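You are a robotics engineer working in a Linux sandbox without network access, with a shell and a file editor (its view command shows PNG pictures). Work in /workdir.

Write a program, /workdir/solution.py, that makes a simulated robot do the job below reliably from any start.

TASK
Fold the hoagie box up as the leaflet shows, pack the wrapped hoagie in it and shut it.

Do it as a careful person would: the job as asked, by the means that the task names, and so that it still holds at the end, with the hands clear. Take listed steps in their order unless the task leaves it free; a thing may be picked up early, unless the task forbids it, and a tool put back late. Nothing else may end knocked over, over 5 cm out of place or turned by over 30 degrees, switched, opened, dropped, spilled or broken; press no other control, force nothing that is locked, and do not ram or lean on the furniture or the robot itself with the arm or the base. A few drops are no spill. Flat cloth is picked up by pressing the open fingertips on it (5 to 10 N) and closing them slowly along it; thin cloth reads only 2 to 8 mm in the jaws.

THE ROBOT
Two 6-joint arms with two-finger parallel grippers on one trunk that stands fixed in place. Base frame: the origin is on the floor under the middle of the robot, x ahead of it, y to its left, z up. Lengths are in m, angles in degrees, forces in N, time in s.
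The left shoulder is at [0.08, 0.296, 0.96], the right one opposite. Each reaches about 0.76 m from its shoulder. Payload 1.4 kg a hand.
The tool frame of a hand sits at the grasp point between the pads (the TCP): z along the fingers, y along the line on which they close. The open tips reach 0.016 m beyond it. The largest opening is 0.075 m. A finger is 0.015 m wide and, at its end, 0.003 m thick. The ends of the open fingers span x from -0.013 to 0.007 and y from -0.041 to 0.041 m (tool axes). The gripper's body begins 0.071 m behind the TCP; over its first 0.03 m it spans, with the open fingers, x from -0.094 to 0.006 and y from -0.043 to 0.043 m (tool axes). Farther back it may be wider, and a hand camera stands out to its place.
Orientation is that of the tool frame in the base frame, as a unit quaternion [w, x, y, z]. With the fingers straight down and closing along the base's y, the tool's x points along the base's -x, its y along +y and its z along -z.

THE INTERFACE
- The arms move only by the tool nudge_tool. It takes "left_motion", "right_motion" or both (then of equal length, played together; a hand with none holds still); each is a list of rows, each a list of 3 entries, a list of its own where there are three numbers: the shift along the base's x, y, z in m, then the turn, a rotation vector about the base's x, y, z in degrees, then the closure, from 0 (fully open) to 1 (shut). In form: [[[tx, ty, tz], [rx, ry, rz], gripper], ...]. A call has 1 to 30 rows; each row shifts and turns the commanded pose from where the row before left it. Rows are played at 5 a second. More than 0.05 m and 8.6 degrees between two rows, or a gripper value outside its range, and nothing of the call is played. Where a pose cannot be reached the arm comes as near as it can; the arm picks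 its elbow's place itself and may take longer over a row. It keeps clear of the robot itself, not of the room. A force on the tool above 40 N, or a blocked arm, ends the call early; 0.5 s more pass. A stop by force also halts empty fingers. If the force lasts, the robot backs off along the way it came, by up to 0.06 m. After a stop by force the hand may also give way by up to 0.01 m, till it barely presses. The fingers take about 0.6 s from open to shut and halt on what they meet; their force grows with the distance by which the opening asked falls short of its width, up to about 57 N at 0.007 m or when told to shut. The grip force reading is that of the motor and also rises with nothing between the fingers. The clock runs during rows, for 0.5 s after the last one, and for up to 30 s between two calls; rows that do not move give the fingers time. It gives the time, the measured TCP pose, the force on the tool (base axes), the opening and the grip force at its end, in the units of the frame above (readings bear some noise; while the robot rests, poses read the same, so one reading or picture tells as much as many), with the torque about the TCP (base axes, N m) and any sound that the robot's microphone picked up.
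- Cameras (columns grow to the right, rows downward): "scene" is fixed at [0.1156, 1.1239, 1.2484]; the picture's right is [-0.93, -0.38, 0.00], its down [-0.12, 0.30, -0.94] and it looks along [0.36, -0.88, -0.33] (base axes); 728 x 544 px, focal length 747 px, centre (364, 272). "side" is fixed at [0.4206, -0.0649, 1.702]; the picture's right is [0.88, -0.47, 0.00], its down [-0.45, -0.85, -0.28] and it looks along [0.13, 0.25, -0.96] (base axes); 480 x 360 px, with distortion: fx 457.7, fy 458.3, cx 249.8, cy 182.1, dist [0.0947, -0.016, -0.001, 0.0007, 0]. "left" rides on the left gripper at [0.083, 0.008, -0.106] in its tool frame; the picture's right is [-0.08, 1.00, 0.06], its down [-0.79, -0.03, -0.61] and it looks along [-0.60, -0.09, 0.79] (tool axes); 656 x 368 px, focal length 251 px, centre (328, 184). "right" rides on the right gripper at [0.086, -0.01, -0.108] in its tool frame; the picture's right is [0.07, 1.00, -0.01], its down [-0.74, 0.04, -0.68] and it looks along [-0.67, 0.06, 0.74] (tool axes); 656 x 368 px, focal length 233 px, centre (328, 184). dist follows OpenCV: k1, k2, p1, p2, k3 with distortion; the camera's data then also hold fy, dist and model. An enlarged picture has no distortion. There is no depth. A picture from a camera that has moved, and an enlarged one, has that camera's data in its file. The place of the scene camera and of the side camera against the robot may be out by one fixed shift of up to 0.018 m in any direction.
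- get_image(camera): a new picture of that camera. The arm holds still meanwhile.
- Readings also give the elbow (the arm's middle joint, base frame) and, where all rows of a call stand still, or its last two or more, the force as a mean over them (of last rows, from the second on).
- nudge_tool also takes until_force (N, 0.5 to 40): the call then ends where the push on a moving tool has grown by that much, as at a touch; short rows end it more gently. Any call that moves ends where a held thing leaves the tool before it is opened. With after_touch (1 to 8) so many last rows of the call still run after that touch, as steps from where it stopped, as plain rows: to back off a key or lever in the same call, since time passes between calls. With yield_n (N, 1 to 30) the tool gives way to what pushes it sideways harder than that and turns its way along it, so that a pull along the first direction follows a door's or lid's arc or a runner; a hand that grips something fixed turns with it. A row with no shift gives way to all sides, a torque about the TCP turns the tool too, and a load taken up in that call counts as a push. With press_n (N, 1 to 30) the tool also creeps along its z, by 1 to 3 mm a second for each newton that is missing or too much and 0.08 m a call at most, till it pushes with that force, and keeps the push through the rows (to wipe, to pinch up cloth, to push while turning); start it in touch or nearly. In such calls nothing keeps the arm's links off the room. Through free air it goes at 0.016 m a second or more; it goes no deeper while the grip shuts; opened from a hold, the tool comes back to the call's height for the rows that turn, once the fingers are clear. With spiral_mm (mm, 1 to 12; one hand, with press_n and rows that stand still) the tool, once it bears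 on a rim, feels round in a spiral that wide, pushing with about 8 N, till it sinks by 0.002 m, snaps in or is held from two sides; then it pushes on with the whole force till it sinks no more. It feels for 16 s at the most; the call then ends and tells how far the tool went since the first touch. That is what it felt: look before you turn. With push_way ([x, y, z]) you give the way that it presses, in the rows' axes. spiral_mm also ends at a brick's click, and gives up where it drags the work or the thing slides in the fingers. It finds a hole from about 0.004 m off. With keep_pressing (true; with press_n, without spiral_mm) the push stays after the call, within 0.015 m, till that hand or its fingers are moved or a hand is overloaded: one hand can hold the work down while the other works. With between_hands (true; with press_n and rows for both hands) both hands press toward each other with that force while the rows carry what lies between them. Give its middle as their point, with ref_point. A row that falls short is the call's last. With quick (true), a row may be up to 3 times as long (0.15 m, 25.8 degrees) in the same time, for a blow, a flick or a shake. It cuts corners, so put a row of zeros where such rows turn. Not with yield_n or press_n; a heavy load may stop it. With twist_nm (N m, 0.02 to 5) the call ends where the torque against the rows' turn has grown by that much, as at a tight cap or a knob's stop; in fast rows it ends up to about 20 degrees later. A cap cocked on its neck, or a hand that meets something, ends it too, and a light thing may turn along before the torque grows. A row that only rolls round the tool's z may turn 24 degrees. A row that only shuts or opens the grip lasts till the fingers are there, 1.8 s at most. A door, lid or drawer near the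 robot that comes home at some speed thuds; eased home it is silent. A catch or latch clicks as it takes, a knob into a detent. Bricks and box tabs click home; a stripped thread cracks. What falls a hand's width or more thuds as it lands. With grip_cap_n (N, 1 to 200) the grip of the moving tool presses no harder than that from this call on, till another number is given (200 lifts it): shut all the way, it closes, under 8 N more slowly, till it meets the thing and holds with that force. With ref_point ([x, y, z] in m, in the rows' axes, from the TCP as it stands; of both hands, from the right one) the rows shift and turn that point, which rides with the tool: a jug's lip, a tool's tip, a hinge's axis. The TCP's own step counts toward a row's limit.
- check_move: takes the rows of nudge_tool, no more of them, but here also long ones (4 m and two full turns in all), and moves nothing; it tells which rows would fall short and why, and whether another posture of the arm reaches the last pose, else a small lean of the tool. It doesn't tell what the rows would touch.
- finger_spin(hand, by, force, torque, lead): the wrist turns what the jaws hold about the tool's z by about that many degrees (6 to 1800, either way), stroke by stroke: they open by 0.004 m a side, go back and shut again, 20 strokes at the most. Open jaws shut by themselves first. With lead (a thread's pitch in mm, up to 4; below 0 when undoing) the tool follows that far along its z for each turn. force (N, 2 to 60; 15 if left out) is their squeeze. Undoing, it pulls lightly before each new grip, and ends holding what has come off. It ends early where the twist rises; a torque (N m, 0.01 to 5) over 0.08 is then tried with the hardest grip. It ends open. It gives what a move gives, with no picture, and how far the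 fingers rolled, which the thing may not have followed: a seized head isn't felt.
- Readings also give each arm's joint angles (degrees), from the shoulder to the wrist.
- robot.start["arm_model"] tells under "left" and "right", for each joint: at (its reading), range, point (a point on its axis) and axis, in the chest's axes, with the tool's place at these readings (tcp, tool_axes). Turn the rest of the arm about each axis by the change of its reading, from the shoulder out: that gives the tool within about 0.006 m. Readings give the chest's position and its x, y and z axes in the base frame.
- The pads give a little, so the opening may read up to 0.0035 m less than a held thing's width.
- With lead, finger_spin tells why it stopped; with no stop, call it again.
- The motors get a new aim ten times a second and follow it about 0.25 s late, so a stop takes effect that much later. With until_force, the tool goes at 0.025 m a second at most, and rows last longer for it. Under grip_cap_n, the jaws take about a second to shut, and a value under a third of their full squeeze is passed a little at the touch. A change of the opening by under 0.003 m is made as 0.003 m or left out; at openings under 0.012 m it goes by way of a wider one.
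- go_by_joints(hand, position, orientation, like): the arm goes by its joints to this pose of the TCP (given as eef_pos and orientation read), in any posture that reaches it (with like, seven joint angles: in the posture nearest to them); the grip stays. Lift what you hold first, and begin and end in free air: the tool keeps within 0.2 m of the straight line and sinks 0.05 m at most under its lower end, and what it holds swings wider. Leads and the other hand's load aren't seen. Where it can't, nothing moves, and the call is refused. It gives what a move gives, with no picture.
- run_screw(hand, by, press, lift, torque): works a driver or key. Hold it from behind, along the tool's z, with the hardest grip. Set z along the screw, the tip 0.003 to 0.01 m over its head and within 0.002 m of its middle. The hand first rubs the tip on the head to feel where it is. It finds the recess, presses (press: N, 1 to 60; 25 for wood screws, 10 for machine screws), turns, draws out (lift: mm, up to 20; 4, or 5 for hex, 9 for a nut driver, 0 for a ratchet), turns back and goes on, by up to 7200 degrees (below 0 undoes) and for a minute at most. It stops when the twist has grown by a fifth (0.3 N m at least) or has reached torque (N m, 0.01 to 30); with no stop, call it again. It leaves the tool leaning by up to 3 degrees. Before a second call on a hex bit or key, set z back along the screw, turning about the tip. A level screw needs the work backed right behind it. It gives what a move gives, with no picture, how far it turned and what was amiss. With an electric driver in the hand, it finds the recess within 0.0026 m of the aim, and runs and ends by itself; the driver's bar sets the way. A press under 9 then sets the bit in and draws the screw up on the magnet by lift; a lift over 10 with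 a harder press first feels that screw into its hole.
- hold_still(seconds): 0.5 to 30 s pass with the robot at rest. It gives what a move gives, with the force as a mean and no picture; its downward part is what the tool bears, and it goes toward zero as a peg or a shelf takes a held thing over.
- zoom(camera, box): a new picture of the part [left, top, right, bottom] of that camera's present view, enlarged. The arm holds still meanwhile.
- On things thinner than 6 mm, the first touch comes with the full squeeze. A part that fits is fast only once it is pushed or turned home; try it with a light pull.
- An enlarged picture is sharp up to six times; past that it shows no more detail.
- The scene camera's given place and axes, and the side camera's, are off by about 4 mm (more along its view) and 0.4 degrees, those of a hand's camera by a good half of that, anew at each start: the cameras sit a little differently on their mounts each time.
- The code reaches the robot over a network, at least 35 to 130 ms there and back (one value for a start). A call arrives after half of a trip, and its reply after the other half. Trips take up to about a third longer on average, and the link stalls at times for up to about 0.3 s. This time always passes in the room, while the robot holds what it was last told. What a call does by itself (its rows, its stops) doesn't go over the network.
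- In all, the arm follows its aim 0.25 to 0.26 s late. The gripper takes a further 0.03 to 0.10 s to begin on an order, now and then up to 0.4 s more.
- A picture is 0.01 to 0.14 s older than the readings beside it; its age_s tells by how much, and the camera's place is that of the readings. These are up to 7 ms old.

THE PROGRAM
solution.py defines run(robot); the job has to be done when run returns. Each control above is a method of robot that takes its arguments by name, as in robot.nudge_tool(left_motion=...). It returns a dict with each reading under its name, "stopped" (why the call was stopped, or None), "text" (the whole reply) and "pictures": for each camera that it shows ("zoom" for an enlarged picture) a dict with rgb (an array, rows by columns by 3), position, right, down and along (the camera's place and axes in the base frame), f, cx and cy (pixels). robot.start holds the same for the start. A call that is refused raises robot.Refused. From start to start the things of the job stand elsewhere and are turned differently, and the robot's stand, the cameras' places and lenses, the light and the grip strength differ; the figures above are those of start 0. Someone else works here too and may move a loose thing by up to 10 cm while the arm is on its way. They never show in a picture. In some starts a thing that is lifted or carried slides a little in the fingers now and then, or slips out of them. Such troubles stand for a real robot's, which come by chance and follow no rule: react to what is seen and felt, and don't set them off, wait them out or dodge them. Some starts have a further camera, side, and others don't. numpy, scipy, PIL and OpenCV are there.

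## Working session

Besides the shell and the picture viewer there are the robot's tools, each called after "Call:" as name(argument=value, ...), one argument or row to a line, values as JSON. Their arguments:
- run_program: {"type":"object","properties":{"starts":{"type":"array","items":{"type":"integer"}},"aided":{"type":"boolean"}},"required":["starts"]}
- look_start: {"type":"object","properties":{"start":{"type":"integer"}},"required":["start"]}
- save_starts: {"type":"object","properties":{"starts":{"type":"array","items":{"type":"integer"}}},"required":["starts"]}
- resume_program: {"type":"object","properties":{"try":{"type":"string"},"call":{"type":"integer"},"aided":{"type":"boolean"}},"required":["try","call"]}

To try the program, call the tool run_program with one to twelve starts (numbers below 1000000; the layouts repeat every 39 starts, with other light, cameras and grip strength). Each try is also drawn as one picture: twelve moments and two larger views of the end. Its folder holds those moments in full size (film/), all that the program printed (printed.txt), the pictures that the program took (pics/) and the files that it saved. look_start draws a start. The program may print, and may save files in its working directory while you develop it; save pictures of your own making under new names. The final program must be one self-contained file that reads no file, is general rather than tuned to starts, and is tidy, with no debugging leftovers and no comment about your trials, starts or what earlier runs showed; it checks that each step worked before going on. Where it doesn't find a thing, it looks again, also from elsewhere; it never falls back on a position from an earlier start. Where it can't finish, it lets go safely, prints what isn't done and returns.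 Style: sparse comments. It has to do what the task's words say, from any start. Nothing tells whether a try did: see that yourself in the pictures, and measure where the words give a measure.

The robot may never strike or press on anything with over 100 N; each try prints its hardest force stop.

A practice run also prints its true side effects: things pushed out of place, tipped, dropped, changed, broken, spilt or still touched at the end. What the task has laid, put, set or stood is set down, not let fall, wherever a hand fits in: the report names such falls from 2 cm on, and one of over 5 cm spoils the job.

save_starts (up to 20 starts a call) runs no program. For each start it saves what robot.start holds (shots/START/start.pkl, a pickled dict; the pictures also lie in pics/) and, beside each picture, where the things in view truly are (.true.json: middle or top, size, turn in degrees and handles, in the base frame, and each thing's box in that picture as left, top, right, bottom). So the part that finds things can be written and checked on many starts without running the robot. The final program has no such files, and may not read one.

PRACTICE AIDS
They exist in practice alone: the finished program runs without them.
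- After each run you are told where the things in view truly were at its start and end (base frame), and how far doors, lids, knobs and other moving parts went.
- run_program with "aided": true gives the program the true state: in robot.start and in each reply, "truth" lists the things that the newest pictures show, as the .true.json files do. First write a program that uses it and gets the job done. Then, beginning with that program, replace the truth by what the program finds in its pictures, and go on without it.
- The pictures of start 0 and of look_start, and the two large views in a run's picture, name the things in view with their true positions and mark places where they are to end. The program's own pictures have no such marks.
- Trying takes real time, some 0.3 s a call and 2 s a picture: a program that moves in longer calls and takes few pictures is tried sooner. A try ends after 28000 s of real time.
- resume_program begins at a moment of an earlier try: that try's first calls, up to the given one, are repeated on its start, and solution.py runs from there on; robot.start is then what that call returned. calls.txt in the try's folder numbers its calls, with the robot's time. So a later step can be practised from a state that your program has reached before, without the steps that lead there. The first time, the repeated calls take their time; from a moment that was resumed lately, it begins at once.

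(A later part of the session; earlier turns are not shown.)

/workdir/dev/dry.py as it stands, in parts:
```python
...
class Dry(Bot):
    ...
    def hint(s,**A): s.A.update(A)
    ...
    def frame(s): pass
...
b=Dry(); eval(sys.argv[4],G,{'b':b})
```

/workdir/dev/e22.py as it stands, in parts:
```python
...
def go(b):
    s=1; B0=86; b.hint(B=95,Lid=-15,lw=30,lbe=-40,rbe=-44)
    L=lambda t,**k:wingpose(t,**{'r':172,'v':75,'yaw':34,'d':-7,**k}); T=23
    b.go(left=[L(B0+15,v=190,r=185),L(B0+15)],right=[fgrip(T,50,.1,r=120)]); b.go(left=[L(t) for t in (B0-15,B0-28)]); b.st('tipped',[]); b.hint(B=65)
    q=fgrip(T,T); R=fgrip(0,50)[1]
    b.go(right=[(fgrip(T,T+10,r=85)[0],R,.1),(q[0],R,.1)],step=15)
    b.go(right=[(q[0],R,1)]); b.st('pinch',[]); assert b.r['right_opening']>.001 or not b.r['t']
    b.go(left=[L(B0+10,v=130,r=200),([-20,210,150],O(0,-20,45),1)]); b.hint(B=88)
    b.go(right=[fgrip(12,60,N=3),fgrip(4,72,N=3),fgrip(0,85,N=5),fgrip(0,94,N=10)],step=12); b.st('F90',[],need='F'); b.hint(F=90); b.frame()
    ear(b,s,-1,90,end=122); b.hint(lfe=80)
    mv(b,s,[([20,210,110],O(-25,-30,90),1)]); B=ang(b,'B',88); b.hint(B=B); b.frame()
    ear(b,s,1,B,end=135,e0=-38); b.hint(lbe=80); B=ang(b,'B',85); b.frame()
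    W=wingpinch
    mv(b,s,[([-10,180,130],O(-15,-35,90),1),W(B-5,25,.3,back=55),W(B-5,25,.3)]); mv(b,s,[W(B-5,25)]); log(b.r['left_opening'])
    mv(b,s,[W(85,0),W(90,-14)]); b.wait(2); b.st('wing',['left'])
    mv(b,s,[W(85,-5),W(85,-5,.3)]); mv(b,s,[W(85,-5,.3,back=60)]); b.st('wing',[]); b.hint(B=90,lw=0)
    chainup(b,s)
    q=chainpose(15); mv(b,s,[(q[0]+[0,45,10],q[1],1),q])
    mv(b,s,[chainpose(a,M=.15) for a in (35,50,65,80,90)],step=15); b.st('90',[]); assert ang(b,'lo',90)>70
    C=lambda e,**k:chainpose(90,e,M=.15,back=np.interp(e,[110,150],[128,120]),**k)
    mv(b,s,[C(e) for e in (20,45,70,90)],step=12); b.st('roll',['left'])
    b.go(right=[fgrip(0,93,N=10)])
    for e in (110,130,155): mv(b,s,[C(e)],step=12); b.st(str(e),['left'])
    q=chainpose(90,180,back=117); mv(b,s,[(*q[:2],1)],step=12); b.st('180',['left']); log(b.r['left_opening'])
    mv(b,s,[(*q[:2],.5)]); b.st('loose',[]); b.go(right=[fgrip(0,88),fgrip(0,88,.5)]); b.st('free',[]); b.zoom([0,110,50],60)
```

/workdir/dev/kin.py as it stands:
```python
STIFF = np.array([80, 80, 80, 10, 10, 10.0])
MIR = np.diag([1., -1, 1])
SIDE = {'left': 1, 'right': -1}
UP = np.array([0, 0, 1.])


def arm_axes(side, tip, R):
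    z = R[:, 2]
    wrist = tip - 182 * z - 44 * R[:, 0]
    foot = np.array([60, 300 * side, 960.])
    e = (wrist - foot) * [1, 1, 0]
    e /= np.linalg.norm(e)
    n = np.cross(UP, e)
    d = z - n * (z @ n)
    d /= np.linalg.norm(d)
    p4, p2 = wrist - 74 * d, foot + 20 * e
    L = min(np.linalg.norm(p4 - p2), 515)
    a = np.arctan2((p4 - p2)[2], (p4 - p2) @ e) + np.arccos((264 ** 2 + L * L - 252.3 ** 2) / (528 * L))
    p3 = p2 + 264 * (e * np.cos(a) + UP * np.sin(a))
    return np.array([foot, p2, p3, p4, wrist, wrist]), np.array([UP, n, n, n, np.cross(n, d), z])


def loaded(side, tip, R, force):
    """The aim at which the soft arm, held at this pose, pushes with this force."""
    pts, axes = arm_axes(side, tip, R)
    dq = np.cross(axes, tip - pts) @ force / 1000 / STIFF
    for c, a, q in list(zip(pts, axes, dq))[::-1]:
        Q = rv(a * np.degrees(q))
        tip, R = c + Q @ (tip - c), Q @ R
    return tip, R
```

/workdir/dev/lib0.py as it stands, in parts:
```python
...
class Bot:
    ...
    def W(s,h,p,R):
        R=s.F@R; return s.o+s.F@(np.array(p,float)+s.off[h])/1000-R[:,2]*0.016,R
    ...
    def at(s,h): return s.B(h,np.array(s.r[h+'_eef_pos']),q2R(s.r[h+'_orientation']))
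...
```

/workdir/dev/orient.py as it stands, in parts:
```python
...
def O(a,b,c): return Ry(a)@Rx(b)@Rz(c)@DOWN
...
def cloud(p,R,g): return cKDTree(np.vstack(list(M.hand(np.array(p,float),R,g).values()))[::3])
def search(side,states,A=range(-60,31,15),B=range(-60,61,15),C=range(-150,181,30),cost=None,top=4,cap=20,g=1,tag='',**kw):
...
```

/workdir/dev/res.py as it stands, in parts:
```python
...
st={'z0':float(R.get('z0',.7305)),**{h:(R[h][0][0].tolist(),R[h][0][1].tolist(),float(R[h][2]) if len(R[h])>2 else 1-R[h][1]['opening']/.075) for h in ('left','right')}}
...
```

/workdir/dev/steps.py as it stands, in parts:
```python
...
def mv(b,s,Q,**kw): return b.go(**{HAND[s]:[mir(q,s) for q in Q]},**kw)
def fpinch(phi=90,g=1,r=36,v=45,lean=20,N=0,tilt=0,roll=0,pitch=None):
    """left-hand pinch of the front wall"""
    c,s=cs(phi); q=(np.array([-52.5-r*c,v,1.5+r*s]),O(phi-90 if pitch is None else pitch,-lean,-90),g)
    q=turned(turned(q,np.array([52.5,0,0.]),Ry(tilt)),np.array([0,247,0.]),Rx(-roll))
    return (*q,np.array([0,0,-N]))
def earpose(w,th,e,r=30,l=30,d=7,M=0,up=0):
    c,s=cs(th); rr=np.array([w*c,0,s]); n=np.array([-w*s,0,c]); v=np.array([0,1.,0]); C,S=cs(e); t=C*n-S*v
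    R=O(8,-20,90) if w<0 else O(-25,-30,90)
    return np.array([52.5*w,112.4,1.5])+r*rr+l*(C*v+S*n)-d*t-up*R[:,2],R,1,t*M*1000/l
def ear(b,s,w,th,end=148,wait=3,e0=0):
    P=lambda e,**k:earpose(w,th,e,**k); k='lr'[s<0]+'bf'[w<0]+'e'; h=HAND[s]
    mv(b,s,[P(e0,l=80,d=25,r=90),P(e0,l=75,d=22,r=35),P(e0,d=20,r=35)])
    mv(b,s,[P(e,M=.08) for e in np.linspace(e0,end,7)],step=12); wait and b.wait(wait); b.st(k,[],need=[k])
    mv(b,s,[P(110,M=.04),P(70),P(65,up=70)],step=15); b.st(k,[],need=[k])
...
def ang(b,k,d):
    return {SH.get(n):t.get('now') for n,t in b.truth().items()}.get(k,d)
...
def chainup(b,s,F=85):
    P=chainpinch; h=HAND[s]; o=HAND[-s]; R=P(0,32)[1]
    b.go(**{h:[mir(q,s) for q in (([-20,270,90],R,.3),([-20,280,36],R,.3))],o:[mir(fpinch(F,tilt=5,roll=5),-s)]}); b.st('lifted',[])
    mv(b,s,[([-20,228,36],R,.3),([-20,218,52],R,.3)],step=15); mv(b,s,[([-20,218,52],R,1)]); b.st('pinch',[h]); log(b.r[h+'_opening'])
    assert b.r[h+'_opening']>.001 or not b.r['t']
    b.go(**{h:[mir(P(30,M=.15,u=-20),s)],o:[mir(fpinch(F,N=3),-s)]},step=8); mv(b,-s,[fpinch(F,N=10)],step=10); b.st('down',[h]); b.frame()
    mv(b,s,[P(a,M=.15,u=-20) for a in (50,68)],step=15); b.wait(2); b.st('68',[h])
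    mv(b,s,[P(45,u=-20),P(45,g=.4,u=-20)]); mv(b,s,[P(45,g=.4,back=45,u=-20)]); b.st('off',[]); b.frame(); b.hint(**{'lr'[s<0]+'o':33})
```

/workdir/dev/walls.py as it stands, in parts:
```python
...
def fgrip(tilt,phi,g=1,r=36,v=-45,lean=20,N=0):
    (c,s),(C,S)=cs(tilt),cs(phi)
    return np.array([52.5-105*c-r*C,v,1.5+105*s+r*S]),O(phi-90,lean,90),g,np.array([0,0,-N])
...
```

```bash
cd /workdir && cat dev/model.py dev/orient.py dev/dry.py dev/res.py dev/last.sh dev/pv.sh; cat /tmp/s1.py; ls runs | tail -5; cat runs/046_start10/log.txt
```

```text
import numpy as np, cv2
from scipy.spatial.transform import Rotation as Rot
from scipy.spatial import cKDTree
np.set_printoptions(precision=1,suppress=True,linewidth=200)
def rv(v): return Rot.from_rotvec(np.radians(v)).as_matrix()
def Rz(a): return rv([0,0,a])
def Rx(a): return rv([a,0,0])
def Ry(a): return rv([0,a,0])
DOWN=np.diag([-1.,1,-1])
MIR=np.diag([1.,-1,1])
def mirror(p,R): return MIR@np.array(p,float),MIR@R@MIR
def ik(side,tip,R):
    """tip in base frame mm (chest z=960). returns dict of joints and elbow/wrist points or None"""
    z=R[:,2]; Wp=np.array(tip,float)-182*z-44*R[:,0]
    d=Wp[:2]-[60,300*side]; a=np.arctan2(d[1],d[0]); e=np.array([np.cos(a),np.sin(a),0]); n=np.array([-e[1],e[0],0])
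    j5=np.degrees(np.arcsin(z@n)); pit=np.arctan2(z@e,-z[2])   # 0 = down, + = outwards
    dirv=e*np.sin(pit)-np.array([0,0,1])*np.cos(pit)
    P4=Wp-74*dirv; S=np.array([60,300*side,960.])+20*e
    r=(P4-S)@e; h=P4[2]-S[2]; L=np.hypot(r,h)
    if L>515: return dict(ok=False,L=L,j=[np.nan]*6,pts=None)
    a1=np.arctan2(h,r)+np.arccos((264**2+L*L-252.3**2)/(2*264*L)); E=S+264*(e*np.cos(a1)+np.array([0,0,1])*np.sin(a1))
    f=P4-E; a2=np.arctan2(f[2],f@e)
    j2=90-np.degrees(a1); j3=np.degrees(a1-a2)+13.8; j4=90-np.degrees(pit)+np.degrees(a2)-13.8
    x0=-(e*np.cos(pit)+np.array([0,0,1])*np.sin(pit)); y0=np.cross(z,x0)
    j6=np.degrees(np.arctan2(R[:,0]@y0,R[:,0]@x0))
    j=[np.degrees(a),j2,j3,j4,j5,j6]
    ok=abs(j4)<86 and abs(j5)<86 and abs(j6)<116 and j3<173 and j2<116
    return dict(ok=ok,L=L,j=np.array(j),pts=(S,E,P4,Wp))
def grid(lo,hi,s=4):
    ax=[np.linspace(a,b,max(2,int((b-a)/s)+1)) for a,b in zip(lo,hi)]
    G=np.stack(np.meshgrid(*ax,indexing='ij'),-1).reshape(-1,3)
    return G[((G==lo)|(G==hi)).any(1)]
def _finger():
    P=[]
    for h in np.arange(0,85,2.):
        x0=np.interp(h,[0,8,17,40,55,66,77,78,85],[-7,-9,-15,-38,-57,-94,-94,-44,-44]); t=np.interp(h,[0,22,60,85],[3,6,22,22])
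        for x in np.linspace(x0,6,int((6-x0)/3)+2): P+=[(x,0,-h),(x,t,-h)]
        for y in np.linspace(0,t,int(t/3)+2): P+=[(x0,y,-h),(6,y,-h)]
    return np.array(P)
FING=_finger()
def cyl(c,r,h0,h1,s=5):
    return np.array([(c+r*np.cos(a),r*np.sin(a),-h) for h in np.arange(h0,h1,s) for a in np.arange(0,6.28,s/r)])
BODY=np.vstack([grid([-94,-43,-101],[6,43,-84]),grid([-94,-15,-125],[-74,15,-101]),cyl(-44,30,100,215)])
CAM=np.vstack([grid([-15,-5,-133],[75,5,-123]),grid([70,-15,-140],[104,15,-106])])
def hand(p,R,g):
    o=37.5*(1-g); T=lambda P:P@R.T+np.array(p,float)
    return {'f+':T(FING+[0,o,0]),'f-':T((FING+[0,o,0])*[1,-1,1]),'body':T(BODY),'cam':T(CAM)}
def arm(pts,s=8):
    out=[]
    for a,b,r in ((pts[1],pts[2],38),(pts[2],pts[3],36)):
        for t in np.linspace(0,1,int(np.linalg.norm(b-a)/s)+2): out.append((*(a+(b-a)*t),r))
    return np.array(out)
# panels: name -> (parent, pivot(u,v), axis(u,v), polygon in flat coordinates)
PAN={'base':(None,None,None,[(-52.5,-115.7),(52.5,-115.7),(52.5,115.7),(-52.5,115.7)]),
 'F':('base',(-52.5,0),(0,1),[(-52.5,-112.4),(-52.5,112.4),(-113.5,112.4),(-113.5,-112.4)]),
 'B':('base',(52.5,0),(0,-1),[(52.5,-112.4),(113.6,-112.4),(113.6,112.4),(52.5,112.4)]),
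 'Lid':('B',(113.6,0),(0,-1),[(113.6,-104.8),(215.1,-104.8),(215.1,104.8),(113.6,104.8)]),
 'T':('Lid',(215.1,0),(0,-1),[(215.1,-100),(255,-100),(269.5,-85),(269.5,85),(255,100),(215.1,100)])}
for c,s in (('l',1),('r',-1)):
    m=lambda P:[(u,v*s) for u,v in P]
    ear=[(55,112.4),(111,112.4),(111,136),(94.5,160.5),(55,160.5)]
    PAN[c+'fe']=('F',(0,112.4*s),(s,0),m([(-u,v) for u,v in ear])); PAN[c+'be']=('B',(0,112.4*s),(s,0),m(ear))
    PAN[c+'w']=('Lid',(0,104.8*s),(s,0),m([(115,104.8),(208,104.8),(190,156),(157,156),(138,146),(123,128)]))
    PAN[c+'o']=('base',(0,115.7*s),(s,0),m([(-53,115.7),(53,115.7),(53,176.8),(-53,176.8)]))
    PAN[c+'t']=(c+'o',(0,176.8*s),(s,0),m([(-50,176.8),(50,176.8),(50,183.5),(-50,183.5)]))
    PAN[c+'i']=(c+'t',(0,183.5*s),(s,0),m([(-50,183.5),(50,183.5),(47,244),(-47,244)]))
def frames(A):
    T={'base':(np.eye(3),np.zeros(3))}
    for k,(par,piv,ax,_) in PAN.items():
        if par is None: continue
        R=rv(np.array([*ax,0.])*A.get(k,0)); c=np.array([*piv,1.5]); R0,t0=T[par]; T[k]=(R0@R,R0@(c-R@c)+t0)
    return T
def pdist(P,k,T):
    R,t=T[k]; Q=(P-t)@R; poly=np.array(PAN[k][3],float); e=np.roll(poly,-1,0)-poly
    d=Q[:,None,:2]-poly; s=np.clip((d*e).sum(-1)/(e*e).sum(-1),0,1); dd=np.linalg.norm(d-s[...,None]*e,axis=-1).min(1)
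    cr=e[:,0]*d[...,1]-e[:,1]*d[...,0]; ins=(cr>=0).all(1)|(cr<=0).all(1); dd[ins]=0
    return np.hypot(dd,np.maximum(abs(Q[:,2]-1.5)-1.5,0))
def check(A,left=None,right=None,centre=(430,0,740),yaw=0,lim=8,tag=''):
    T=frames(A); out=[]; H={}; F=Rz(yaw); AR={}
    for nm,side,q in (('L',1,left),('R',-1,right)):
        if q is None: continue
        p,R,g=q; H[nm]=h=hand(p,R,g); k=ik(side,F@np.array(p,float)+centre,F@R)
        o=f"{nm}:"+('' if k['ok'] else 'IK!')+f"L{k['L']:.0f} j456{np.array(k['j'][3:]).round().astype(int) if k['pts'] else ''}"
        if k['pts']: AR[nm]=arm([(x-centre)@F for x in k['pts']])
        for part,P in h.items():
            if P[:,2].min()<(lim if part[0]!='f' else -1): o+=f" {part}/table{P[:,2].min():.0f}"
            W=P@F.T+centre; st=np.hypot(np.maximum(W[:,0]-150,0),np.maximum(W[:,2]-893,0)).min()
            if st<45: o+=f" {part}/stand{st:.0f}"
            for pn in PAN:
                d=pdist(P,pn,T).min()
                if d<lim: o+=f" {part}/{pn}{d:.0f}"
        if nm in AR:
            for pn in ('Lid','T','lw','rw'):
                d=(pdist(AR[nm][:,:3],pn,T)-AR[nm][:,3]).min()
                if d<lim: o+=f" arm/{pn}{d:.0f}"
        out.append(o)
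    if len(H)==2:
        a,b=[np.vstack(list(H[k].values())) for k in 'LR']; d=cKDTree(a).query(b[::3])[0].min()
        if d<45: out.append(f'hands{d:.0f}')
    print(tag,' | '.join(out))
def draw(A,left=None,right=None,views=((-60,30),(0,90),(-90,0),(180,0)),sc=0.9,W=440,Hh=340):
    T=frames(A); ims=[]
    for az,el in views:
        d=np.array([np.cos(np.radians(az+180))*np.cos(np.radians(el)),np.sin(np.radians(az+180))*np.cos(np.radians(el)),np.sin(np.radians(el))])
        r=np.array([-np.sin(np.radians(az+180)),np.cos(np.radians(az+180)),0]); up=np.cross(d,r)
        pr=lambda P:np.stack([W/2+sc*(P@r),Hh*(0.8-0.3*el/90)-sc*(P@up)],-1).astype(np.int32)
        im=np.full((Hh,W,3),255,np.uint8)
        for q,col in ((left,(200,120,60)),(right,(60,160,60))):
            if q is None: continue
            for P in hand(*q).values():
                x=pr(P); x=x[(x[:,0]>=0)&(x[:,0]<W)&(x[:,1]>=0)&(x[:,1]<Hh)]; im[x[:,1],x[:,0]]=col
        for k in PAN:
            R,t=T[k]; cv2.polylines(im,[pr(np.c_[np.array(PAN[k][3]),np.full(len(PAN[k][3]),1.5)]@R.T+t)],True,(0,0,200),1,cv2.LINE_AA)
        ims.append(im)
    return np.hstack(ims)
if __name__=='__main__':
    import pickle
    s=pickle.load(open('shots/12/start.pkl','rb'))
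    for h,sd in (('left',1),('right',-1)):
        q=s[h+'_orientation']; R=Rot.from_quat([*q[1:],q[0]]).as_matrix(); print(ik(sd,np.array(s[h+'_eef_pos'])*1000+16*R[:,2],R)['j'],s[h+'_joint angles'])
    import json
    for p,q,o,j in json.load(open('runs/018_start10/poses.json')):
        R=Rot.from_quat([*q[1:],q[0]]).as_matrix(); print(ik(1,np.array(p)*1000+16*R[:,2],R)['j'],j)
import sys; sys.path.insert(0,'/workdir/dev')
import model as M, numpy as np, itertools
from model import Rx,Ry,Rz,DOWN
from scipy.spatial import cKDTree
def O(a,b,c): return Ry(a)@Rx(b)@Rz(c)@DOWN
def margins(side,p,R,g,T,other=None,xs=(400,440),y=80,skip=(),near=22,yaw=0):
    m={}; H=M.hand(p,R,g); P=np.vstack([H['f+'][::7],H['f-'][::7],H['body'][::9],H['cam'][::5]]); far=np.linalg.norm(P-p,axis=1)>np.hypot(near,37.5*(1-g))
    F=Rz(yaw)
    def put(k,v): m[k]=min(m.get(k,1e9),v)
    for x in xs:
        c=np.array([x,y,740.]); k=M.ik(side,F@p+c,F@R); put('reach',(512-k['L'])*1.)
        if not k['pts']: return m
        j=k['j']; put('j4',(88-abs(j[3]))*2); put('j5',(75-abs(j[4]))*2); put('j6',(118-abs(j[5]))*2); put('j3',(172-j[2])*2)
        W=P@F.T+c; put('stand',np.hypot(np.maximum(W[:,0]-150,0),np.maximum(W[:,2]-893,0)).min()-12)
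        pts=[(q-c)@F for q in k['pts']]; A=M.arm(pts,20); d=pts[3]-pts[2]; e=pts[2]-pts[0]; n=np.cross([0,0,1],e); a5=np.cross(d,n); a5/=np.linalg.norm(a5)
        A=np.vstack([A,[*(pts[3]+a5*48),34],[*pts[2],40]])
        for pn in ('Lid','T','lw','rw'): put('arm/'+pn,(M.pdist(A[:,:3],pn,T)-A[:,3]).min())
        put('arm/table',(A[:,2]-A[:,3]).min())
        if other is not None: put('hands',min(other.query(P)[0].min(),(other.query(A[:,:3])[0]-A[:,3]).min())-8)
    Q=P[np.linalg.norm(P-p,axis=1)>62]; put('table',Q[:,2].min())
    for pn in M.PAN:
        put(pn,M.pdist(Q if pn in skip else P[far] if pn!='base' else Q,pn,T).min())
    return m
def cloud(p,R,g): return cKDTree(np.vstack(list(M.hand(np.array(p,float),R,g).values()))[::3])
def search(side,states,A=range(-60,31,15),B=range(-60,61,15),C=range(-150,181,30),cost=None,top=4,cap=20,g=1,tag='',**kw):
    out=[]; S=[(np.array(p,float),M.frames(a)) for p,a in states]
    for a,b,c in itertools.product(A,B,C):
        R=O(a,b,c); w=(1e9,'')
        for p,T in S:
            m=margins(side,p,R,g,T,**kw); w=min(w,min((v,k) for k,v in m.items()))
            if w[0]<-5: break
        out.append((min(w[0],cap)-(cost(R) if cost else 0),a,b,c,w))
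    out.sort(reverse=True); print(tag,' | '.join(f'({a},{b},{c}) {w[1]} {w[0]:.0f} s{s:.0f}' for s,a,b,c,w in out[:top]))
def behind(R,n,g=1,h=45):
    """how far the finger's flank stands out in front of its tip along n (mm)"""
    P=M.FING[M.FING[:,2]>-h]; P=np.vstack([P,P*[1,-1,1]]); d=P@R.T@n; return d.max()-d[P[:,2]>-1].max()
"""dry run: python3 dev/dry.py x y yaw func files...  (b.hint(angles) sets the box state)"""
import sys,os; sys.path.insert(0,'/workdir/dev'); os.chdir('/tmp')
import model as M, numpy as np
from scipy.spatial import cKDTree
x,y,yaw=map(float,sys.argv[1:4]); G={}
exec(''.join(open('/workdir/dev/'+f).read() for f in ['lib0.py','kin.py']+sys.argv[5:]),G)
Bot=G['Bot']; rv,logR=G['rv'],G['logR']
class Dry(Bot):
    def __init__(s):
        s.o=np.array([x,y,.735]); s.F=M.Rz(yaw); s.A={}; s.g={'left':0,'right':0}; s.r=__import__('collections').defaultdict(float); s.n=0; s.seen=set()
        s.P={'left':(np.array([-80,200,220.]),M.DOWN),'right':(np.array([-80,-200,220.]),M.DOWN)}
    def hint(s,**A): s.A.update(A)
    def at(s,h): return s.P[h]
    aim=at
    def frame(s): pass
    def pic(s,*a): pass
    def zoom(s,*a): pass
    def wait(s,*a): pass
    def st(s,*a,**k): pass
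    def truth(s): return {}
    def go(s,left=None,right=None,**kw):
        import inspect; ln=inspect.stack()[1]; ways={h:w if isinstance(w,list) else [w] for h,w in (('left',left),('right',right)) if w is not None}
        s.n+=1; T=M.frames(s.A); W={}
        for i in range(max(map(len,ways.values()))):
            P0=dict(s.P); g0=dict(s.g); Fo={}
            for h,w in ways.items():
                p,R,*g=w[min(i,len(w)-1)]; s.P[h]=(np.array(p,float),R); s.g[h]=g[0] if g else s.g[h]; Fo[h]=g[1] if len(g)>1 else None
            for t in (.34,.67,1):
                H={}
                def warn(k,v):
                    if k not in W or v<W[k][0]: W[k]=(v,i+t)
                for h in s.P:
                    p=P0[h][0]+t*(s.P[h][0]-P0[h][0]); R=rv(t*logR(s.P[h][1]@P0[h][1].T))@P0[h][1]; H[h]=M.hand(p,R,g0[h]+t*(s.g[h]-g0[h]))
                    if h not in ways: continue
                    pw,Rw=s.o*1000+s.F@p,s.F@R; sd=G['SIDE'][h]; c=h[0].upper()
                    if Fo[h] is not None and t==1: pw,Rw=G['loaded'](sd,pw,Rw,s.F@np.array(Fo[h],float))
                    k=M.ik(sd,pw,Rw)
                    if k['L']>505: warn(c+' reach',515-k['L'])
                    if k['pts']:
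                        for j,lim in ((3,83),(4,68),(5,112),(2,168)):
                            if abs(k['j'][j])>lim: warn(f'{c} j{j+1}',-abs(k['j'][j]))
                        A=M.arm([(q-s.o*1000)@s.F for q in k['pts']])
                        for pn in ('Lid','T','lw','rw'):
                            d=(M.pdist(A[:,:3],pn,T)-A[:,3]).min()
                            if d<5: warn(f'{c} arm/{pn}',d)
                    for part,P in M.hand(pw,Rw,s.g[h]).items():
                        d=np.hypot(np.maximum(P[:,0]-150,0),np.maximum(P[:,2]-893,0)).min()
                        if d<20: warn(f'{c} {part}/stand',d)
                    for part,P in H[h].items():
                        Q=P if part[0]!='f' else P[np.linalg.norm(P-p,axis=1)>62]
                        if Q[:,2].min()<7: warn(f'{c} {part}/table',Q[:,2].min())
                        if part[0]!='f' or kw.get('free'):
                            for pn in M.PAN:
                                d=M.pdist(P,pn,T).min()
                                if d<5: warn(f'{c} {part}/{pn}',d)
                a,b=[np.vstack(list(H[k].values())) for k in H]; d=cKDTree(a).query(b[::5],distance_upper_bound=30)[0].min()
                if d<15: warn('hands',d)
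        if W: print(s.n,ln.function,ln.lineno-OFF,' '.join(f'[{k} {v[0]:.0f} @{v[1]:.1f}]' for k,v in W.items()))
OFF=sum(len(open('/workdir/dev/'+f).readlines()) for f in ['lib0.py','kin.py']+sys.argv[5:-1])
b=Dry(); eval(sys.argv[4],G,{'b':b})
"""res.py run t files...: build solution.py to resume run (number) at the last call ending by robot time t; prints the call number"""
import sys,glob,pickle,re,numpy as np
d=glob.glob(f'/workdir/runs/{int(sys.argv[1]):03d}_*')[0]; t=float(sys.argv[2])
R=[r for r in pickle.load(open(d+'/rec.pkl','rb')) if r.get('t',0)<=t+.06][-1]
st={'z0':float(R.get('z0',.7305)),**{h:(R[h][0][0].tolist(),R[h][0][1].tolist(),float(R[h][2]) if len(R[h])>2 else 1-R[h][1]['opening']/.075) for h in ('left','right')}}
open('/workdir/solution.py','w').write(f'RESUME={st!r}\n'+''.join(open('/workdir/dev/'+f).read() for f in ['lib0.py','kin.py']+sys.argv[3:]))
L=open(d+'/calls.txt').read().splitlines(); print(d.split('/')[-1])
best=min(L,key=lambda l:min([abs(float(x)-t) for x in re.findall(r'(\d+\.\d+) s',l)] or [1e9])); print(best[:100])
#!/bin/bash
d=$(ls -d /workdir/runs/*|tail -1); echo $d; cat $d/log.txt 2>/dev/null || find $d -name log.txt -exec cat {} \; ; ls $d/pics | grep png | grep -v ^000 | tr '\n' ' '; date
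#!/bin/bash
# pv.sh cols width [glob]: montage of last run's pictures
d=${RUN:-$(ls -d /workdir/runs/*|tail -1)}
python3 - "$d" "$@" <<'P'
import sys,glob,cv2,numpy as np
sys.path.insert(0,'/workdir/dev')
from mont import mont
d=sys.argv[1]; cols=int(sys.argv[2]); w=int(sys.argv[3]); pats=sys.argv[4:] or ['*zoom']
fs=[f for p in pats for f in sorted(glob.glob(f'{d}/pics/{p}.png'))]
mont([(255*(cv2.imread(f)/255.)**0.75).astype(np.uint8) for f in fs],'/workdir/view/m.png',cols,w,[f.split('/')[-1][:-4] for f in fs])
P
import sys; sys.path.insert(0,'/workdir/dev')
from orient import *
def cs(a): return np.cos(np.radians(a)),np.sin(np.radians(a))
def ear(w,th,e,r=30,l=30,d=7):
    c,s=cs(th); rr=np.array([w*c,0,s]); n=np.array([-w*s,0,c]); v=np.array([0,1.,0]); C,S=cs(e)
    return np.array([52.5*w,112.4,1.5])+r*rr+l*(C*v+S*n)-d*(C*n-S*v)
oth=cloud([-52.5,-65,36],O(0,25,90),1)
w=int(sys.argv[1]); th=90 if w<0 else 65; k='lfe' if w<0 else 'lbe'
S=lambda es:[(ear(w,th,e),{'F':90,'B':65,'lw':30,k:max(e,0),**({'lfe':75} if w>0 else {})}) for e in es]
for es in ((-25,20),(60,100),(140,),(-25,30,90,140)):
    search(1,S(es),A=range(-45,31,15),B=range(-60,1,15),C=range(-150,181,30),skip=(k,),other=oth,tag=str(es),top=6,near=15)
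042_start10
043_start10
044_start10
045_start10
046_start10
tipped t103.1 | B=82.6 Lid=-15.5 lbe=-35.3 lw=29.6 | box[11 5 20] y-92 t15
pinch t106.6 | F=23.3 B=87.4 Lid=-16.7 lbe=-30.7 rbe=-29.2 lw=29.5 | box[25 10 18] y-90 t16
F90 t112.0 | F=85.9 B=91.6 Lid=-16.5 rbe=-34.8 lw=29.5 | box[24 15 1] y-89 t0
lfe t121.3 | F=86.5 B=91.6 Lid=-16.5 lfe=137.5 lbe=-34.8 rbe=-34.8 lw=29.5 | box[0 0 1] y-89 t0
lfe t123.6 | F=86.5 B=91.6 Lid=-16.5 lfe=78.1 lbe=-34.8 rbe=-34.8 lw=29.5 | box[0 0 1] y-89 t0
lbe t135.3 | F=87.4 B=119.0 Lid=-15.1 lfe=78.1 rbe=-34.9 lw=49.7 | box[-3 1 1] y-87 t0
lbe t137.7 | F=87.7 B=95.9 Lid=-15.1 lfe=78.1 lbe=-2.6 rbe=-34.9 lw=29.6 | box[-5 1 1] y-86 t0
0.0021
wing t146.1 L[61 132 119] d[-1 -1 2] f[-2 -1 -0] | F=87.1 B=100.2 Lid=-10.4 lfe=78.1 lbe=-2.7 rbe=-34.9 lw=-16.7 | box[3 -0 1] y-87 t0
   SHORT left  row 3 (row 3: joint 4 at its end (1 is at the shoulder); short by 0.011 m and 0.0 degrees)
wing t149.1 | F=87.1 B=96.0 Lid=-13.0 lfe=78.1 lbe=-2.7 rbe=-34.9 lw=-3.3 | box[3 -0 1] y-87 t0
lifted t152.7 | F=85.5 B=94.2 Lid=-13.1 lfe=78.1 lbe=-2.7 rbe=-34.9 ro=1.8 | box[3 4 6] y-85 t2
pinch t155.8 L[-23 220 48] d[3 -2 4] f[-0 0 -0] | F=90.1 B=92.5 Lid=-13.6 lfe=78.1 lbe=-2.8 rbe=-34.9 lo=2.9 lt=14.9 li=14.8 | box[3 2 9] y-85 t3
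0.0021
down t158.9 L[-28 220 41] d[8 -15 20] f[1 4 -3] | F=89.5 B=92.5 Lid=-13.6 lfe=78.1 lbe=-2.8 rbe=-34.9 lo=2.9 ro=1.6 lt=19.5 li=13.6 | box[6 4 7] y-84 t7
68 t163.6 L[-45 183 75] d[25 -33 30] f[2 6 -8] | F=92.3 B=92.5 Lid=-13.6 lfe=78.1 lbe=-3.1 rbe=-34.9 lo=3.0 ro=2.9 lt=68.0 li=6.0 lw=-3.2 | box[5 6 26] y-81 t21
off t166.5 | F=79.1 B=89.3 Lid=-14.6 lfe=78.1 lbe=-3.1 rbe=-34.9 lt=35.4 lw=-3.2 | box[11 6 1] y-82 t0
90 t171.2 | F=79.1 B=89.3 Lid=-14.6 lfe=78.1 lbe=-3.1 rbe=-34.9 lt=36.2 lw=-3.2 | box[0 0 1] y-82 t0
```

View /workdir/start0/pics/000_scene.png

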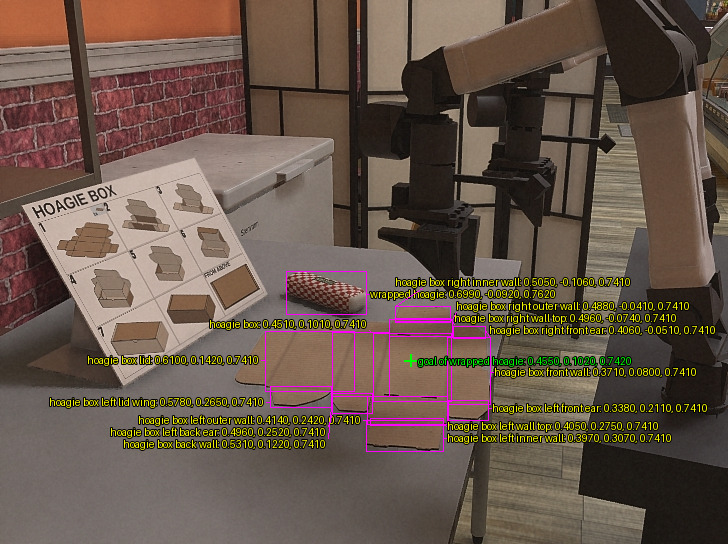

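```bash
cd /workdir && cat > /tmp/s2.py <<'E'
import sys; sys.path.insert(0,'/workdir/dev')
from orient import *
def cs(a): return np.cos(np.radians(a)),np.sin(np.radians(a))
def ear(w,th,e,r=30,l=30,d=7):
    c,s=cs(th); rr=np.array([w*c,0,s]); n=np.array([-w*s,0,c]); v=np.array([0,1.,0]); C,S=cs(e)
    return np.array([52.5*w,112.4,1.5])+r*rr+l*(C*v+S*n)-d*(C*n-S*v)
oth=cloud([-52.5,-45,36],O(0,20,90),1)
k='lbe'
S=lambda es:[(ear(1,92,e),{'F':90,'B':92,'Lid':-15,'lw':30,k:max(e,-38),'lfe':78}) for e in es]
for es in ((-55,-20,20),(60,100),(140,),(-55,-10,30,90,140)):
    search(1,S(es),A=range(-45,31,15),B=range(-65,-14,10),C=range(-150,181,30),skip=(k,),other=oth,tag=str(es),top=6,near=15)
E
time python3 /tmp/s2.py
```

```text
(-55, -20, 20) (0,-35,30) lw 20 s20 | (0,-45,30) reach 24 s20 | (0,-45,0) reach 22 s20 | (0,-55,-30) reach 24 s20 | (-15,-45,30) lw 24 s20 | (-15,-55,30) B 28 s20
(60, 100) (0,-65,0) B 20 s20 | (-15,-65,0) lfe 18 s18 | (-15,-55,30) lfe 17 s17 | (-30,-55,30) lfe 16 s16 | (15,-45,120) j6 14 s14 | (-30,-45,30) lw 14 s14
(140,) (-45,-15,-30) F 13 s13 | (-15,-25,-120) lw 12 s12 | (-30,-25,-60) lfe 12 s12 | (-45,-65,30) j5 10 s10 | (-30,-25,-90) lfe 10 s10 | (-45,-55,60) lfe 9 s9
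(-55, -10, 30, 90, 140) (-45,-55,60) lfe 9 s9 | (-30,-65,30) B 8 s8 | (-30,-35,90) lw 7 s7 | (-30,-25,90) lw 6 s6 | (-15,-65,30) B 6 s6 | (-45,-65,30) j5 6 s6
real	0m27.363s
user	0m27.277s
sys	0m0.064s
```

```bash
cd /workdir && python3 - <<'E'
s=open('dev/steps.py').read()
s=s.replace("R=O(8,-20,90) if w<0 else O(-25,-30,90)","R=O(8,-20,90) if w<0 else O(np.interp(e,[60,135],[-15,-30]),np.interp(e,[60,135],[-53,-58]),32)")
s=s.replace("""    mv(b,s,[P(e0,l=80,d=25,r=90),P(e0,l=75,d=22,r=35),P(e0,d=20,r=35)])
""","""    if w<0: mv(b,s,[P(e0,l=80,d=25,r=90),P(e0,l=75,d=22,r=35),P(e0,d=20,r=35)])
    else:
        R=P(e0)[1]; mv(b,s,[([20,215,70],R,1),([95,200,35],R,1),([105,150,30],R,1),P(e0,d=18,l=36)])
""")
open('dev/steps.py','w').write(s)
s=open('dev/e22.py').read()
a=s.index("    L=lambda t"); c=s.index("    mv(b,s,[([20,210,110]")
s=s[:a]+"    b.hint(B=92,F=88,lfe=78)\n"+s[c:]
s=s.replace("mv(b,s,[([20,210,110],O(-25,-30,90),1)]); B=","mv(b,s,[([-20,210,110],O(-10,-40,50),1)]); B=").replace("end=135,e0=-38","end=128,e0=-38")
s=s.replace("mv(b,s,[W(85,-5,.3,back=60)])","mv(b,s,[W(85,-5,.3,back=45)])")
s=s.replace("b.hint(lbe=80);","b.hint(lbe=80); assert ang(b,'lbe',80)>65;")
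open('dev/e23.py','w').write(s)
E
python3 dev/dry.py .435 .09 1 'go(b)' steps.py walls.py e23.py; python3 dev/res.py 46 123.6 steps.py walls.py e23.py
```

```text
5 mv -82 [L j6 -112 @3.0]
6 mv -82 [L j6 -112 @0.3]
7 mv -82 [L j4 -84 @2.0]
9 mv -82 [L j4 -91 @1.0]
10 chainup -45 [L j4 -91 @1.0]
18 mv -82 [L j4 -84 @1.0]
046_start10
61 123.6 s nudge_tool
```

Call:
resume_program(
  try="046_start10",
  call=61,
  aided=true,
)

```text
start 10: the program crashed; ended at 139 s after 6 calls; force stops 0; side effects: hoagie box front is still touched; picture: runs/047_start10/film.png
truly, at the start (base frame, m): hoagie box middle [0.439, 0.093, 0.732], turned -92.0 degrees; wrapped hoagie middle [0.616, -0.139, 0.753], turned -10.0 degrees; hoagie box inside top [0.443, 0.093, 0.733], turned -92.0 degrees; hoagie box right front ear middle [0.353, -0.04, 0.732], turned to -0.0 degrees (shut 90.0, open 0.0); hoagie box right inner wall middle [0.432, -0.12, 0.732], turned to 0.0 degrees (shut 90.0, open 0.0); hoagie box right wall top middle [0.433, -0.087, 0.732], turned to 0.0 degrees (shut 90.0, open 0.0); hoagie box right outer wall middle [0.435, -0.053, 0.732], turned to 0.0 degrees (shut 90.0, open 0.0); hoagie box left front ear middle [0.362, 0.231, 0.732], turned to -0.0 degrees (shut 90.0, open 0.0); hoagie box front wall middle [0.357, 0.096, 0.732], turned to -0.0 degrees (shut 90.0, open 0.0); hoagie box left outer wall middle [0.444, 0.24, 0.732], turned to -0.0 degrees (shut 90.0, open 0.0); hoagie box right back ear middle [0.516, -0.045, 0.732], turned to 0.0 degrees (shut 90.0, open 0.0); hoagie box left wall top middle [0.445, 0.273, 0.732], turned to 0.0 degrees (shut 90.0, open 0.0); hoagie box left inner wall middle [0.446, 0.307,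 0.732], turned to 0.0 degrees (shut 90.0, open 0.0); hoagie box left back ear middle [0.525, 0.226, 0.732], turned to 0.0 degrees (shut 90.0, open 0.0); hoagie box back wall middle [0.522, 0.09, 0.732], turned to -0.0 degrees (shut 90.0, open 0.0); hoagie box right lid wing middle [0.6, -0.039, 0.732], turned to 0.0 degrees (shut 90.0, open 0.0)
truly, at the end (base frame, m): hoagie box middle [0.421, 0.115, 0.732], turned -83.0 degrees; wrapped hoagie middle [0.616, -0.139, 0.753], turned -10.0 degrees; hoagie box inside top [0.425, 0.115, 0.733], turned -83.0 degrees; hoagie box left back ear middle [0.451, 0.255, 0.76], turned to 4.7 degrees (shut 90.0, open 0.0); hoagie box front wall middle [0.369, 0.108, 0.762], turned to 88.8 degrees (shut 90.0, open 0.0); hoagie box left lid wing middle [0.449, 0.243, 0.845], turned to 29.4 degrees (shut 90.0, open 0.0); hoagie box left wall top middle [0.398, 0.294, 0.732], turned to 0.2 degrees (shut 90.0, open 0.0); hoagie box right front ear middle [0.386, -0.026, 0.761], turned to 1.3 degrees (shut 90.0, open 0.0); hoagie box left inner wall middle [0.394, 0.327, 0.732], turned to -0.0 degrees (shut 90.0, open 0.0); hoagie box left outer wall middle [0.403, 0.26, 0.732], turned to 0.0 degrees (shut 90.0, open 0.0); hoagie box left front ear middle [0.376, 0.227, 0.761], turned to 78.1 degrees (shut 90.0, open 0.0); hoagie box right outer wall middle [0.44, -0.03, 0.732], turned to 0.1 degrees (shut 90.0, open 0.0); hoagie box back wall middle [0.47, 0.121, 0.762], turned to 95.8 degrees (shut 90.0, open 0.0); hoagie box lid middle [0.476, 0.122, 0.843], turned to -15.4 degrees (shut 90.0, open 0.0); hoagie box right lid wing middle [0.492, -0.004, 0.843], turned to 0.0 degrees (shut 90.0, open 0.0); hoagie box right back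 ear middle [0.5, -0.007, 0.762], turned to -34.9 degrees (shut 90.0, open 0.0)
truly, parts that move: hoagie box right front ear turns from 90 (shut) to 0 (open) degrees: -0 at the start, -0 to 1.3 on the way, 1.3 at the end; hoagie box right inner wall turns from 90 (shut) to 0 (open) degrees: 0 at the start, 0 to 0 on the way, 0 at the end; hoagie box right wall top turns from 90 (shut) to 0 (open) degrees: 0 at the start, 0 to 0.2 on the way, 0.2 at the end; hoagie box right outer wall turns from 90 (shut) to 0 (open) degrees: 0 at the start, 0 to 0.1 on the way, 0.1 at the end; hoagie box left front ear turns from 90 (shut) to 0 (open) degrees: -0 at the start, -0 to 137.5 on the way, 78.1 at the end; hoagie box front wall turns from 90 (shut) to 0 (open) degrees: -0 at the start, -0 to 88.8 on the way, 88.8 at the end; hoagie box left outer wall turns from 90 (shut) to 0 (open) degrees: -0 at the start, -0 to 0.8 on the way, 0 at the end; hoagie box right back ear turns from 90 (shut) to 0 (open) degrees: 0 at the start, -34.9 to 0 on the way, -34.9 at the end
Traceback (most recent call last):
  File "solution.py", line 278, in run
    b=Bot(robot); b.pic('side'); b.frame(); go(b)
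                                            ~~^^^
  File "solution.py", line 283, in go
    ear(b,s,1,B,end=128,e0=-38); b.hint(lbe=80); assert ang(b,'lbe',80)>65; B=ang(b,'B',85); b.frame()
                                                        ^^^^^^^^^^^^^^^^^^
AssertionError
```

```bash
cd /workdir && dev/last.sh
```

```text
/workdir/runs/047_start10
lbe t136.4 | F=87.7 B=97.4 Lid=-15.7 lfe=78.1 lbe=18.9 rbe=-34.9 lw=29.5 | box[-7 2 1] y-85 t0
lbe t138.6 | F=88.8 B=95.9 Lid=-15.4 lfe=78.1 lbe=4.7 rbe=-34.9 lw=29.4 | box[-13 5 1] y-83 t0
088_side.png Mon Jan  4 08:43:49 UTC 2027
```

```bash
cd /workdir && ls runs/047_start10/film; tail -8 runs/047_start10/calls.txt | cut -c1-200; python3 - <<'E'
import pickle,numpy as np
np.set_printoptions(precision=3,suppress=True)
for r in pickle.load(open('runs/047_start10/rec.pkl','rb')):
    print(r['t'],r['left'][0][0],r['left'][1]['eef_pos'],r['left'][1]['contact_force'],r['left'][1]['joint angles'])
E
```

```text
00_96s.png
01_103s.png
02_103s.png
03_110s.png
04_110s.png
05_118s.png
06_118s.png
07_126s.png
08_126s.png
09_133s.png
10_133s.png
11_139s.png
60 121.3 s hold_still
61 123.6 s nudge_tool
62 123.8 s get_image
63 125.8 s nudge_tool
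64 129.2 s nudge_tool
65 132.7 s nudge_tool
66 136.4 s hold_still
67 138.6 s nudge_tool
125.8 [0.406 0.33  0.853] [0.4063, 0.3297, 0.8521] [0.0, -0.5, 0.5] [-24.7, 38.8, 0.0, 96.3, 54.8, 50.2, 19.3]
129.2 [0.516 0.255 0.772] [0.5207, 0.2607, 0.7732] [5.5, 4.2, -2.9] [-12.8, 66.7, 0.0, 67.4, 44.8, 35.8, 13.2]
132.7 [0.455 0.22  0.773] [0.4713, 0.233, 0.7767] [2.9, 4.0, 1.8] [-11.8, 50.9, 0.0, 104.1, 6.6, 29.6, 13.8]
138.6 [0.442 0.311 0.811] [0.4427, 0.3086, 0.8109] [1.4, 1.0, -1.5] [-21.7, 54.2, 0.0, 84.7, 54.1, 35.7, -3.4]
```

View /workdir/runs/047_start10/film.png

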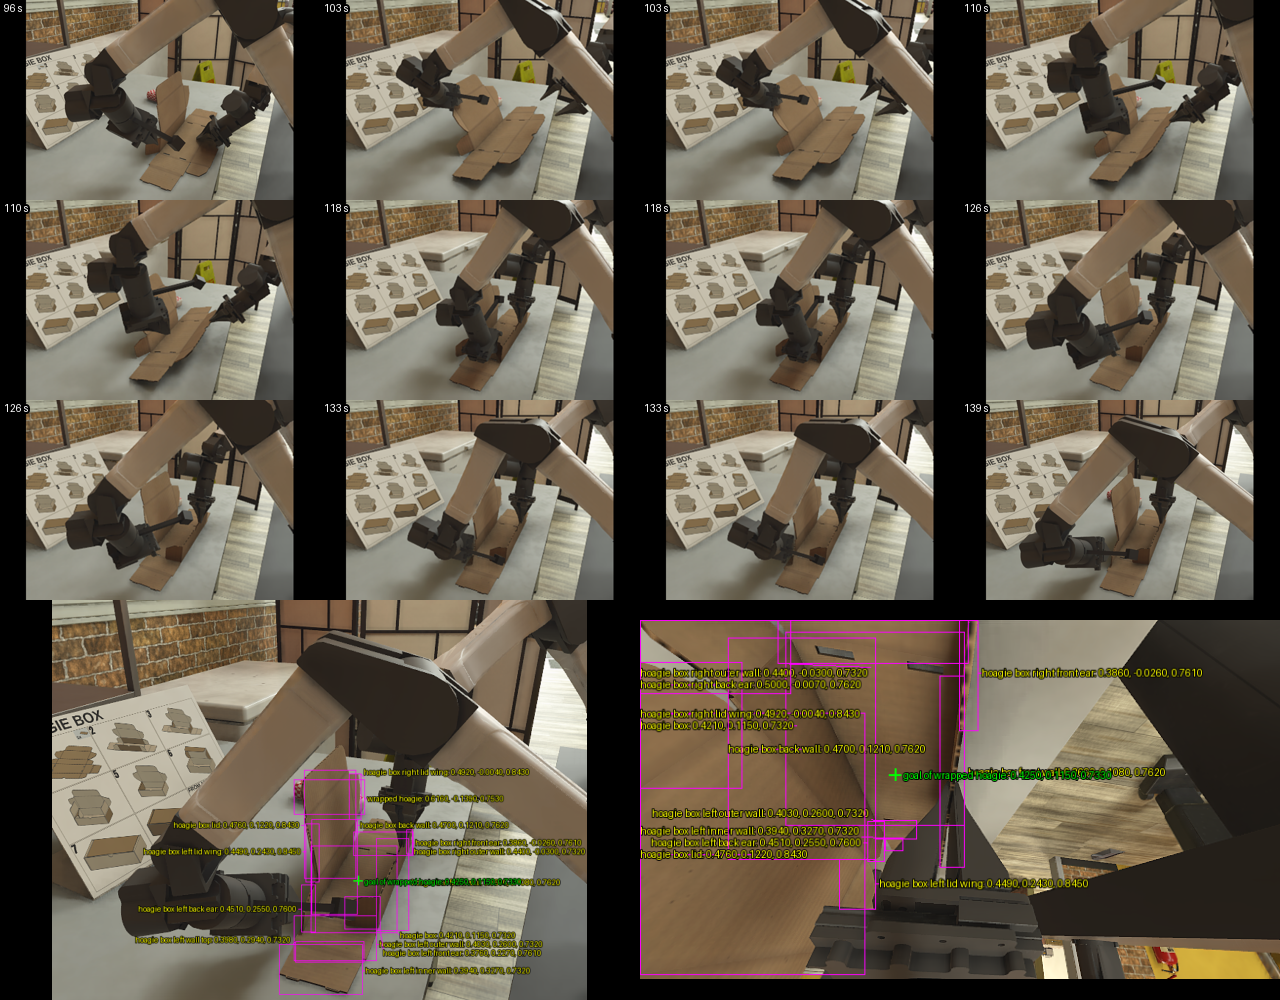

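```bash
cd /workdir && python3 - <<'E'
s=open('dev/steps.py').read()
s=s.replace("""    mv(b,s,[P(e,M=.08) for e in np.linspace(e0,end,7)],step=12); wait""","""    for e in np.linspace(e0,end,7): mv(b,s,[P(e,M=.12,l=34)],step=12); b.st(f' e{e:.0f}',[h]); b.frame()
    wait""")
open('dev/steps.py','w').write(s)
s=open('dev/e23.py').read()
s=s.replace("    b.hint(B=92,F=88,lfe=78)\n","    b.hint(B=92,F=88,lfe=78); p,R=b.at('right'); b.st('0',['right']); b.go(right=[(p,R,1,np.array([0,0,-22.]))],step=10); b.st('N',['right']); b.frame()\n")
s=s.replace("b.go(right=[fgrip(0,93,N=10)])","b.go(right=[fgrip(0,91,N=20)])")
open('dev/e23.py','w').write(s)
s=open('dev/steps.py').read()
s=s.replace("mv(b,-s,[fpinch(F,N=10)],step=10)","mv(b,-s,[fpinch(F,N=20)],step=10)")
open('dev/steps.py','w').write(s)
E
python3 dev/res.py 46 123.6 steps.py walls.py e23.py
```

```text
046_start10
61 123.6 s nudge_tool
```

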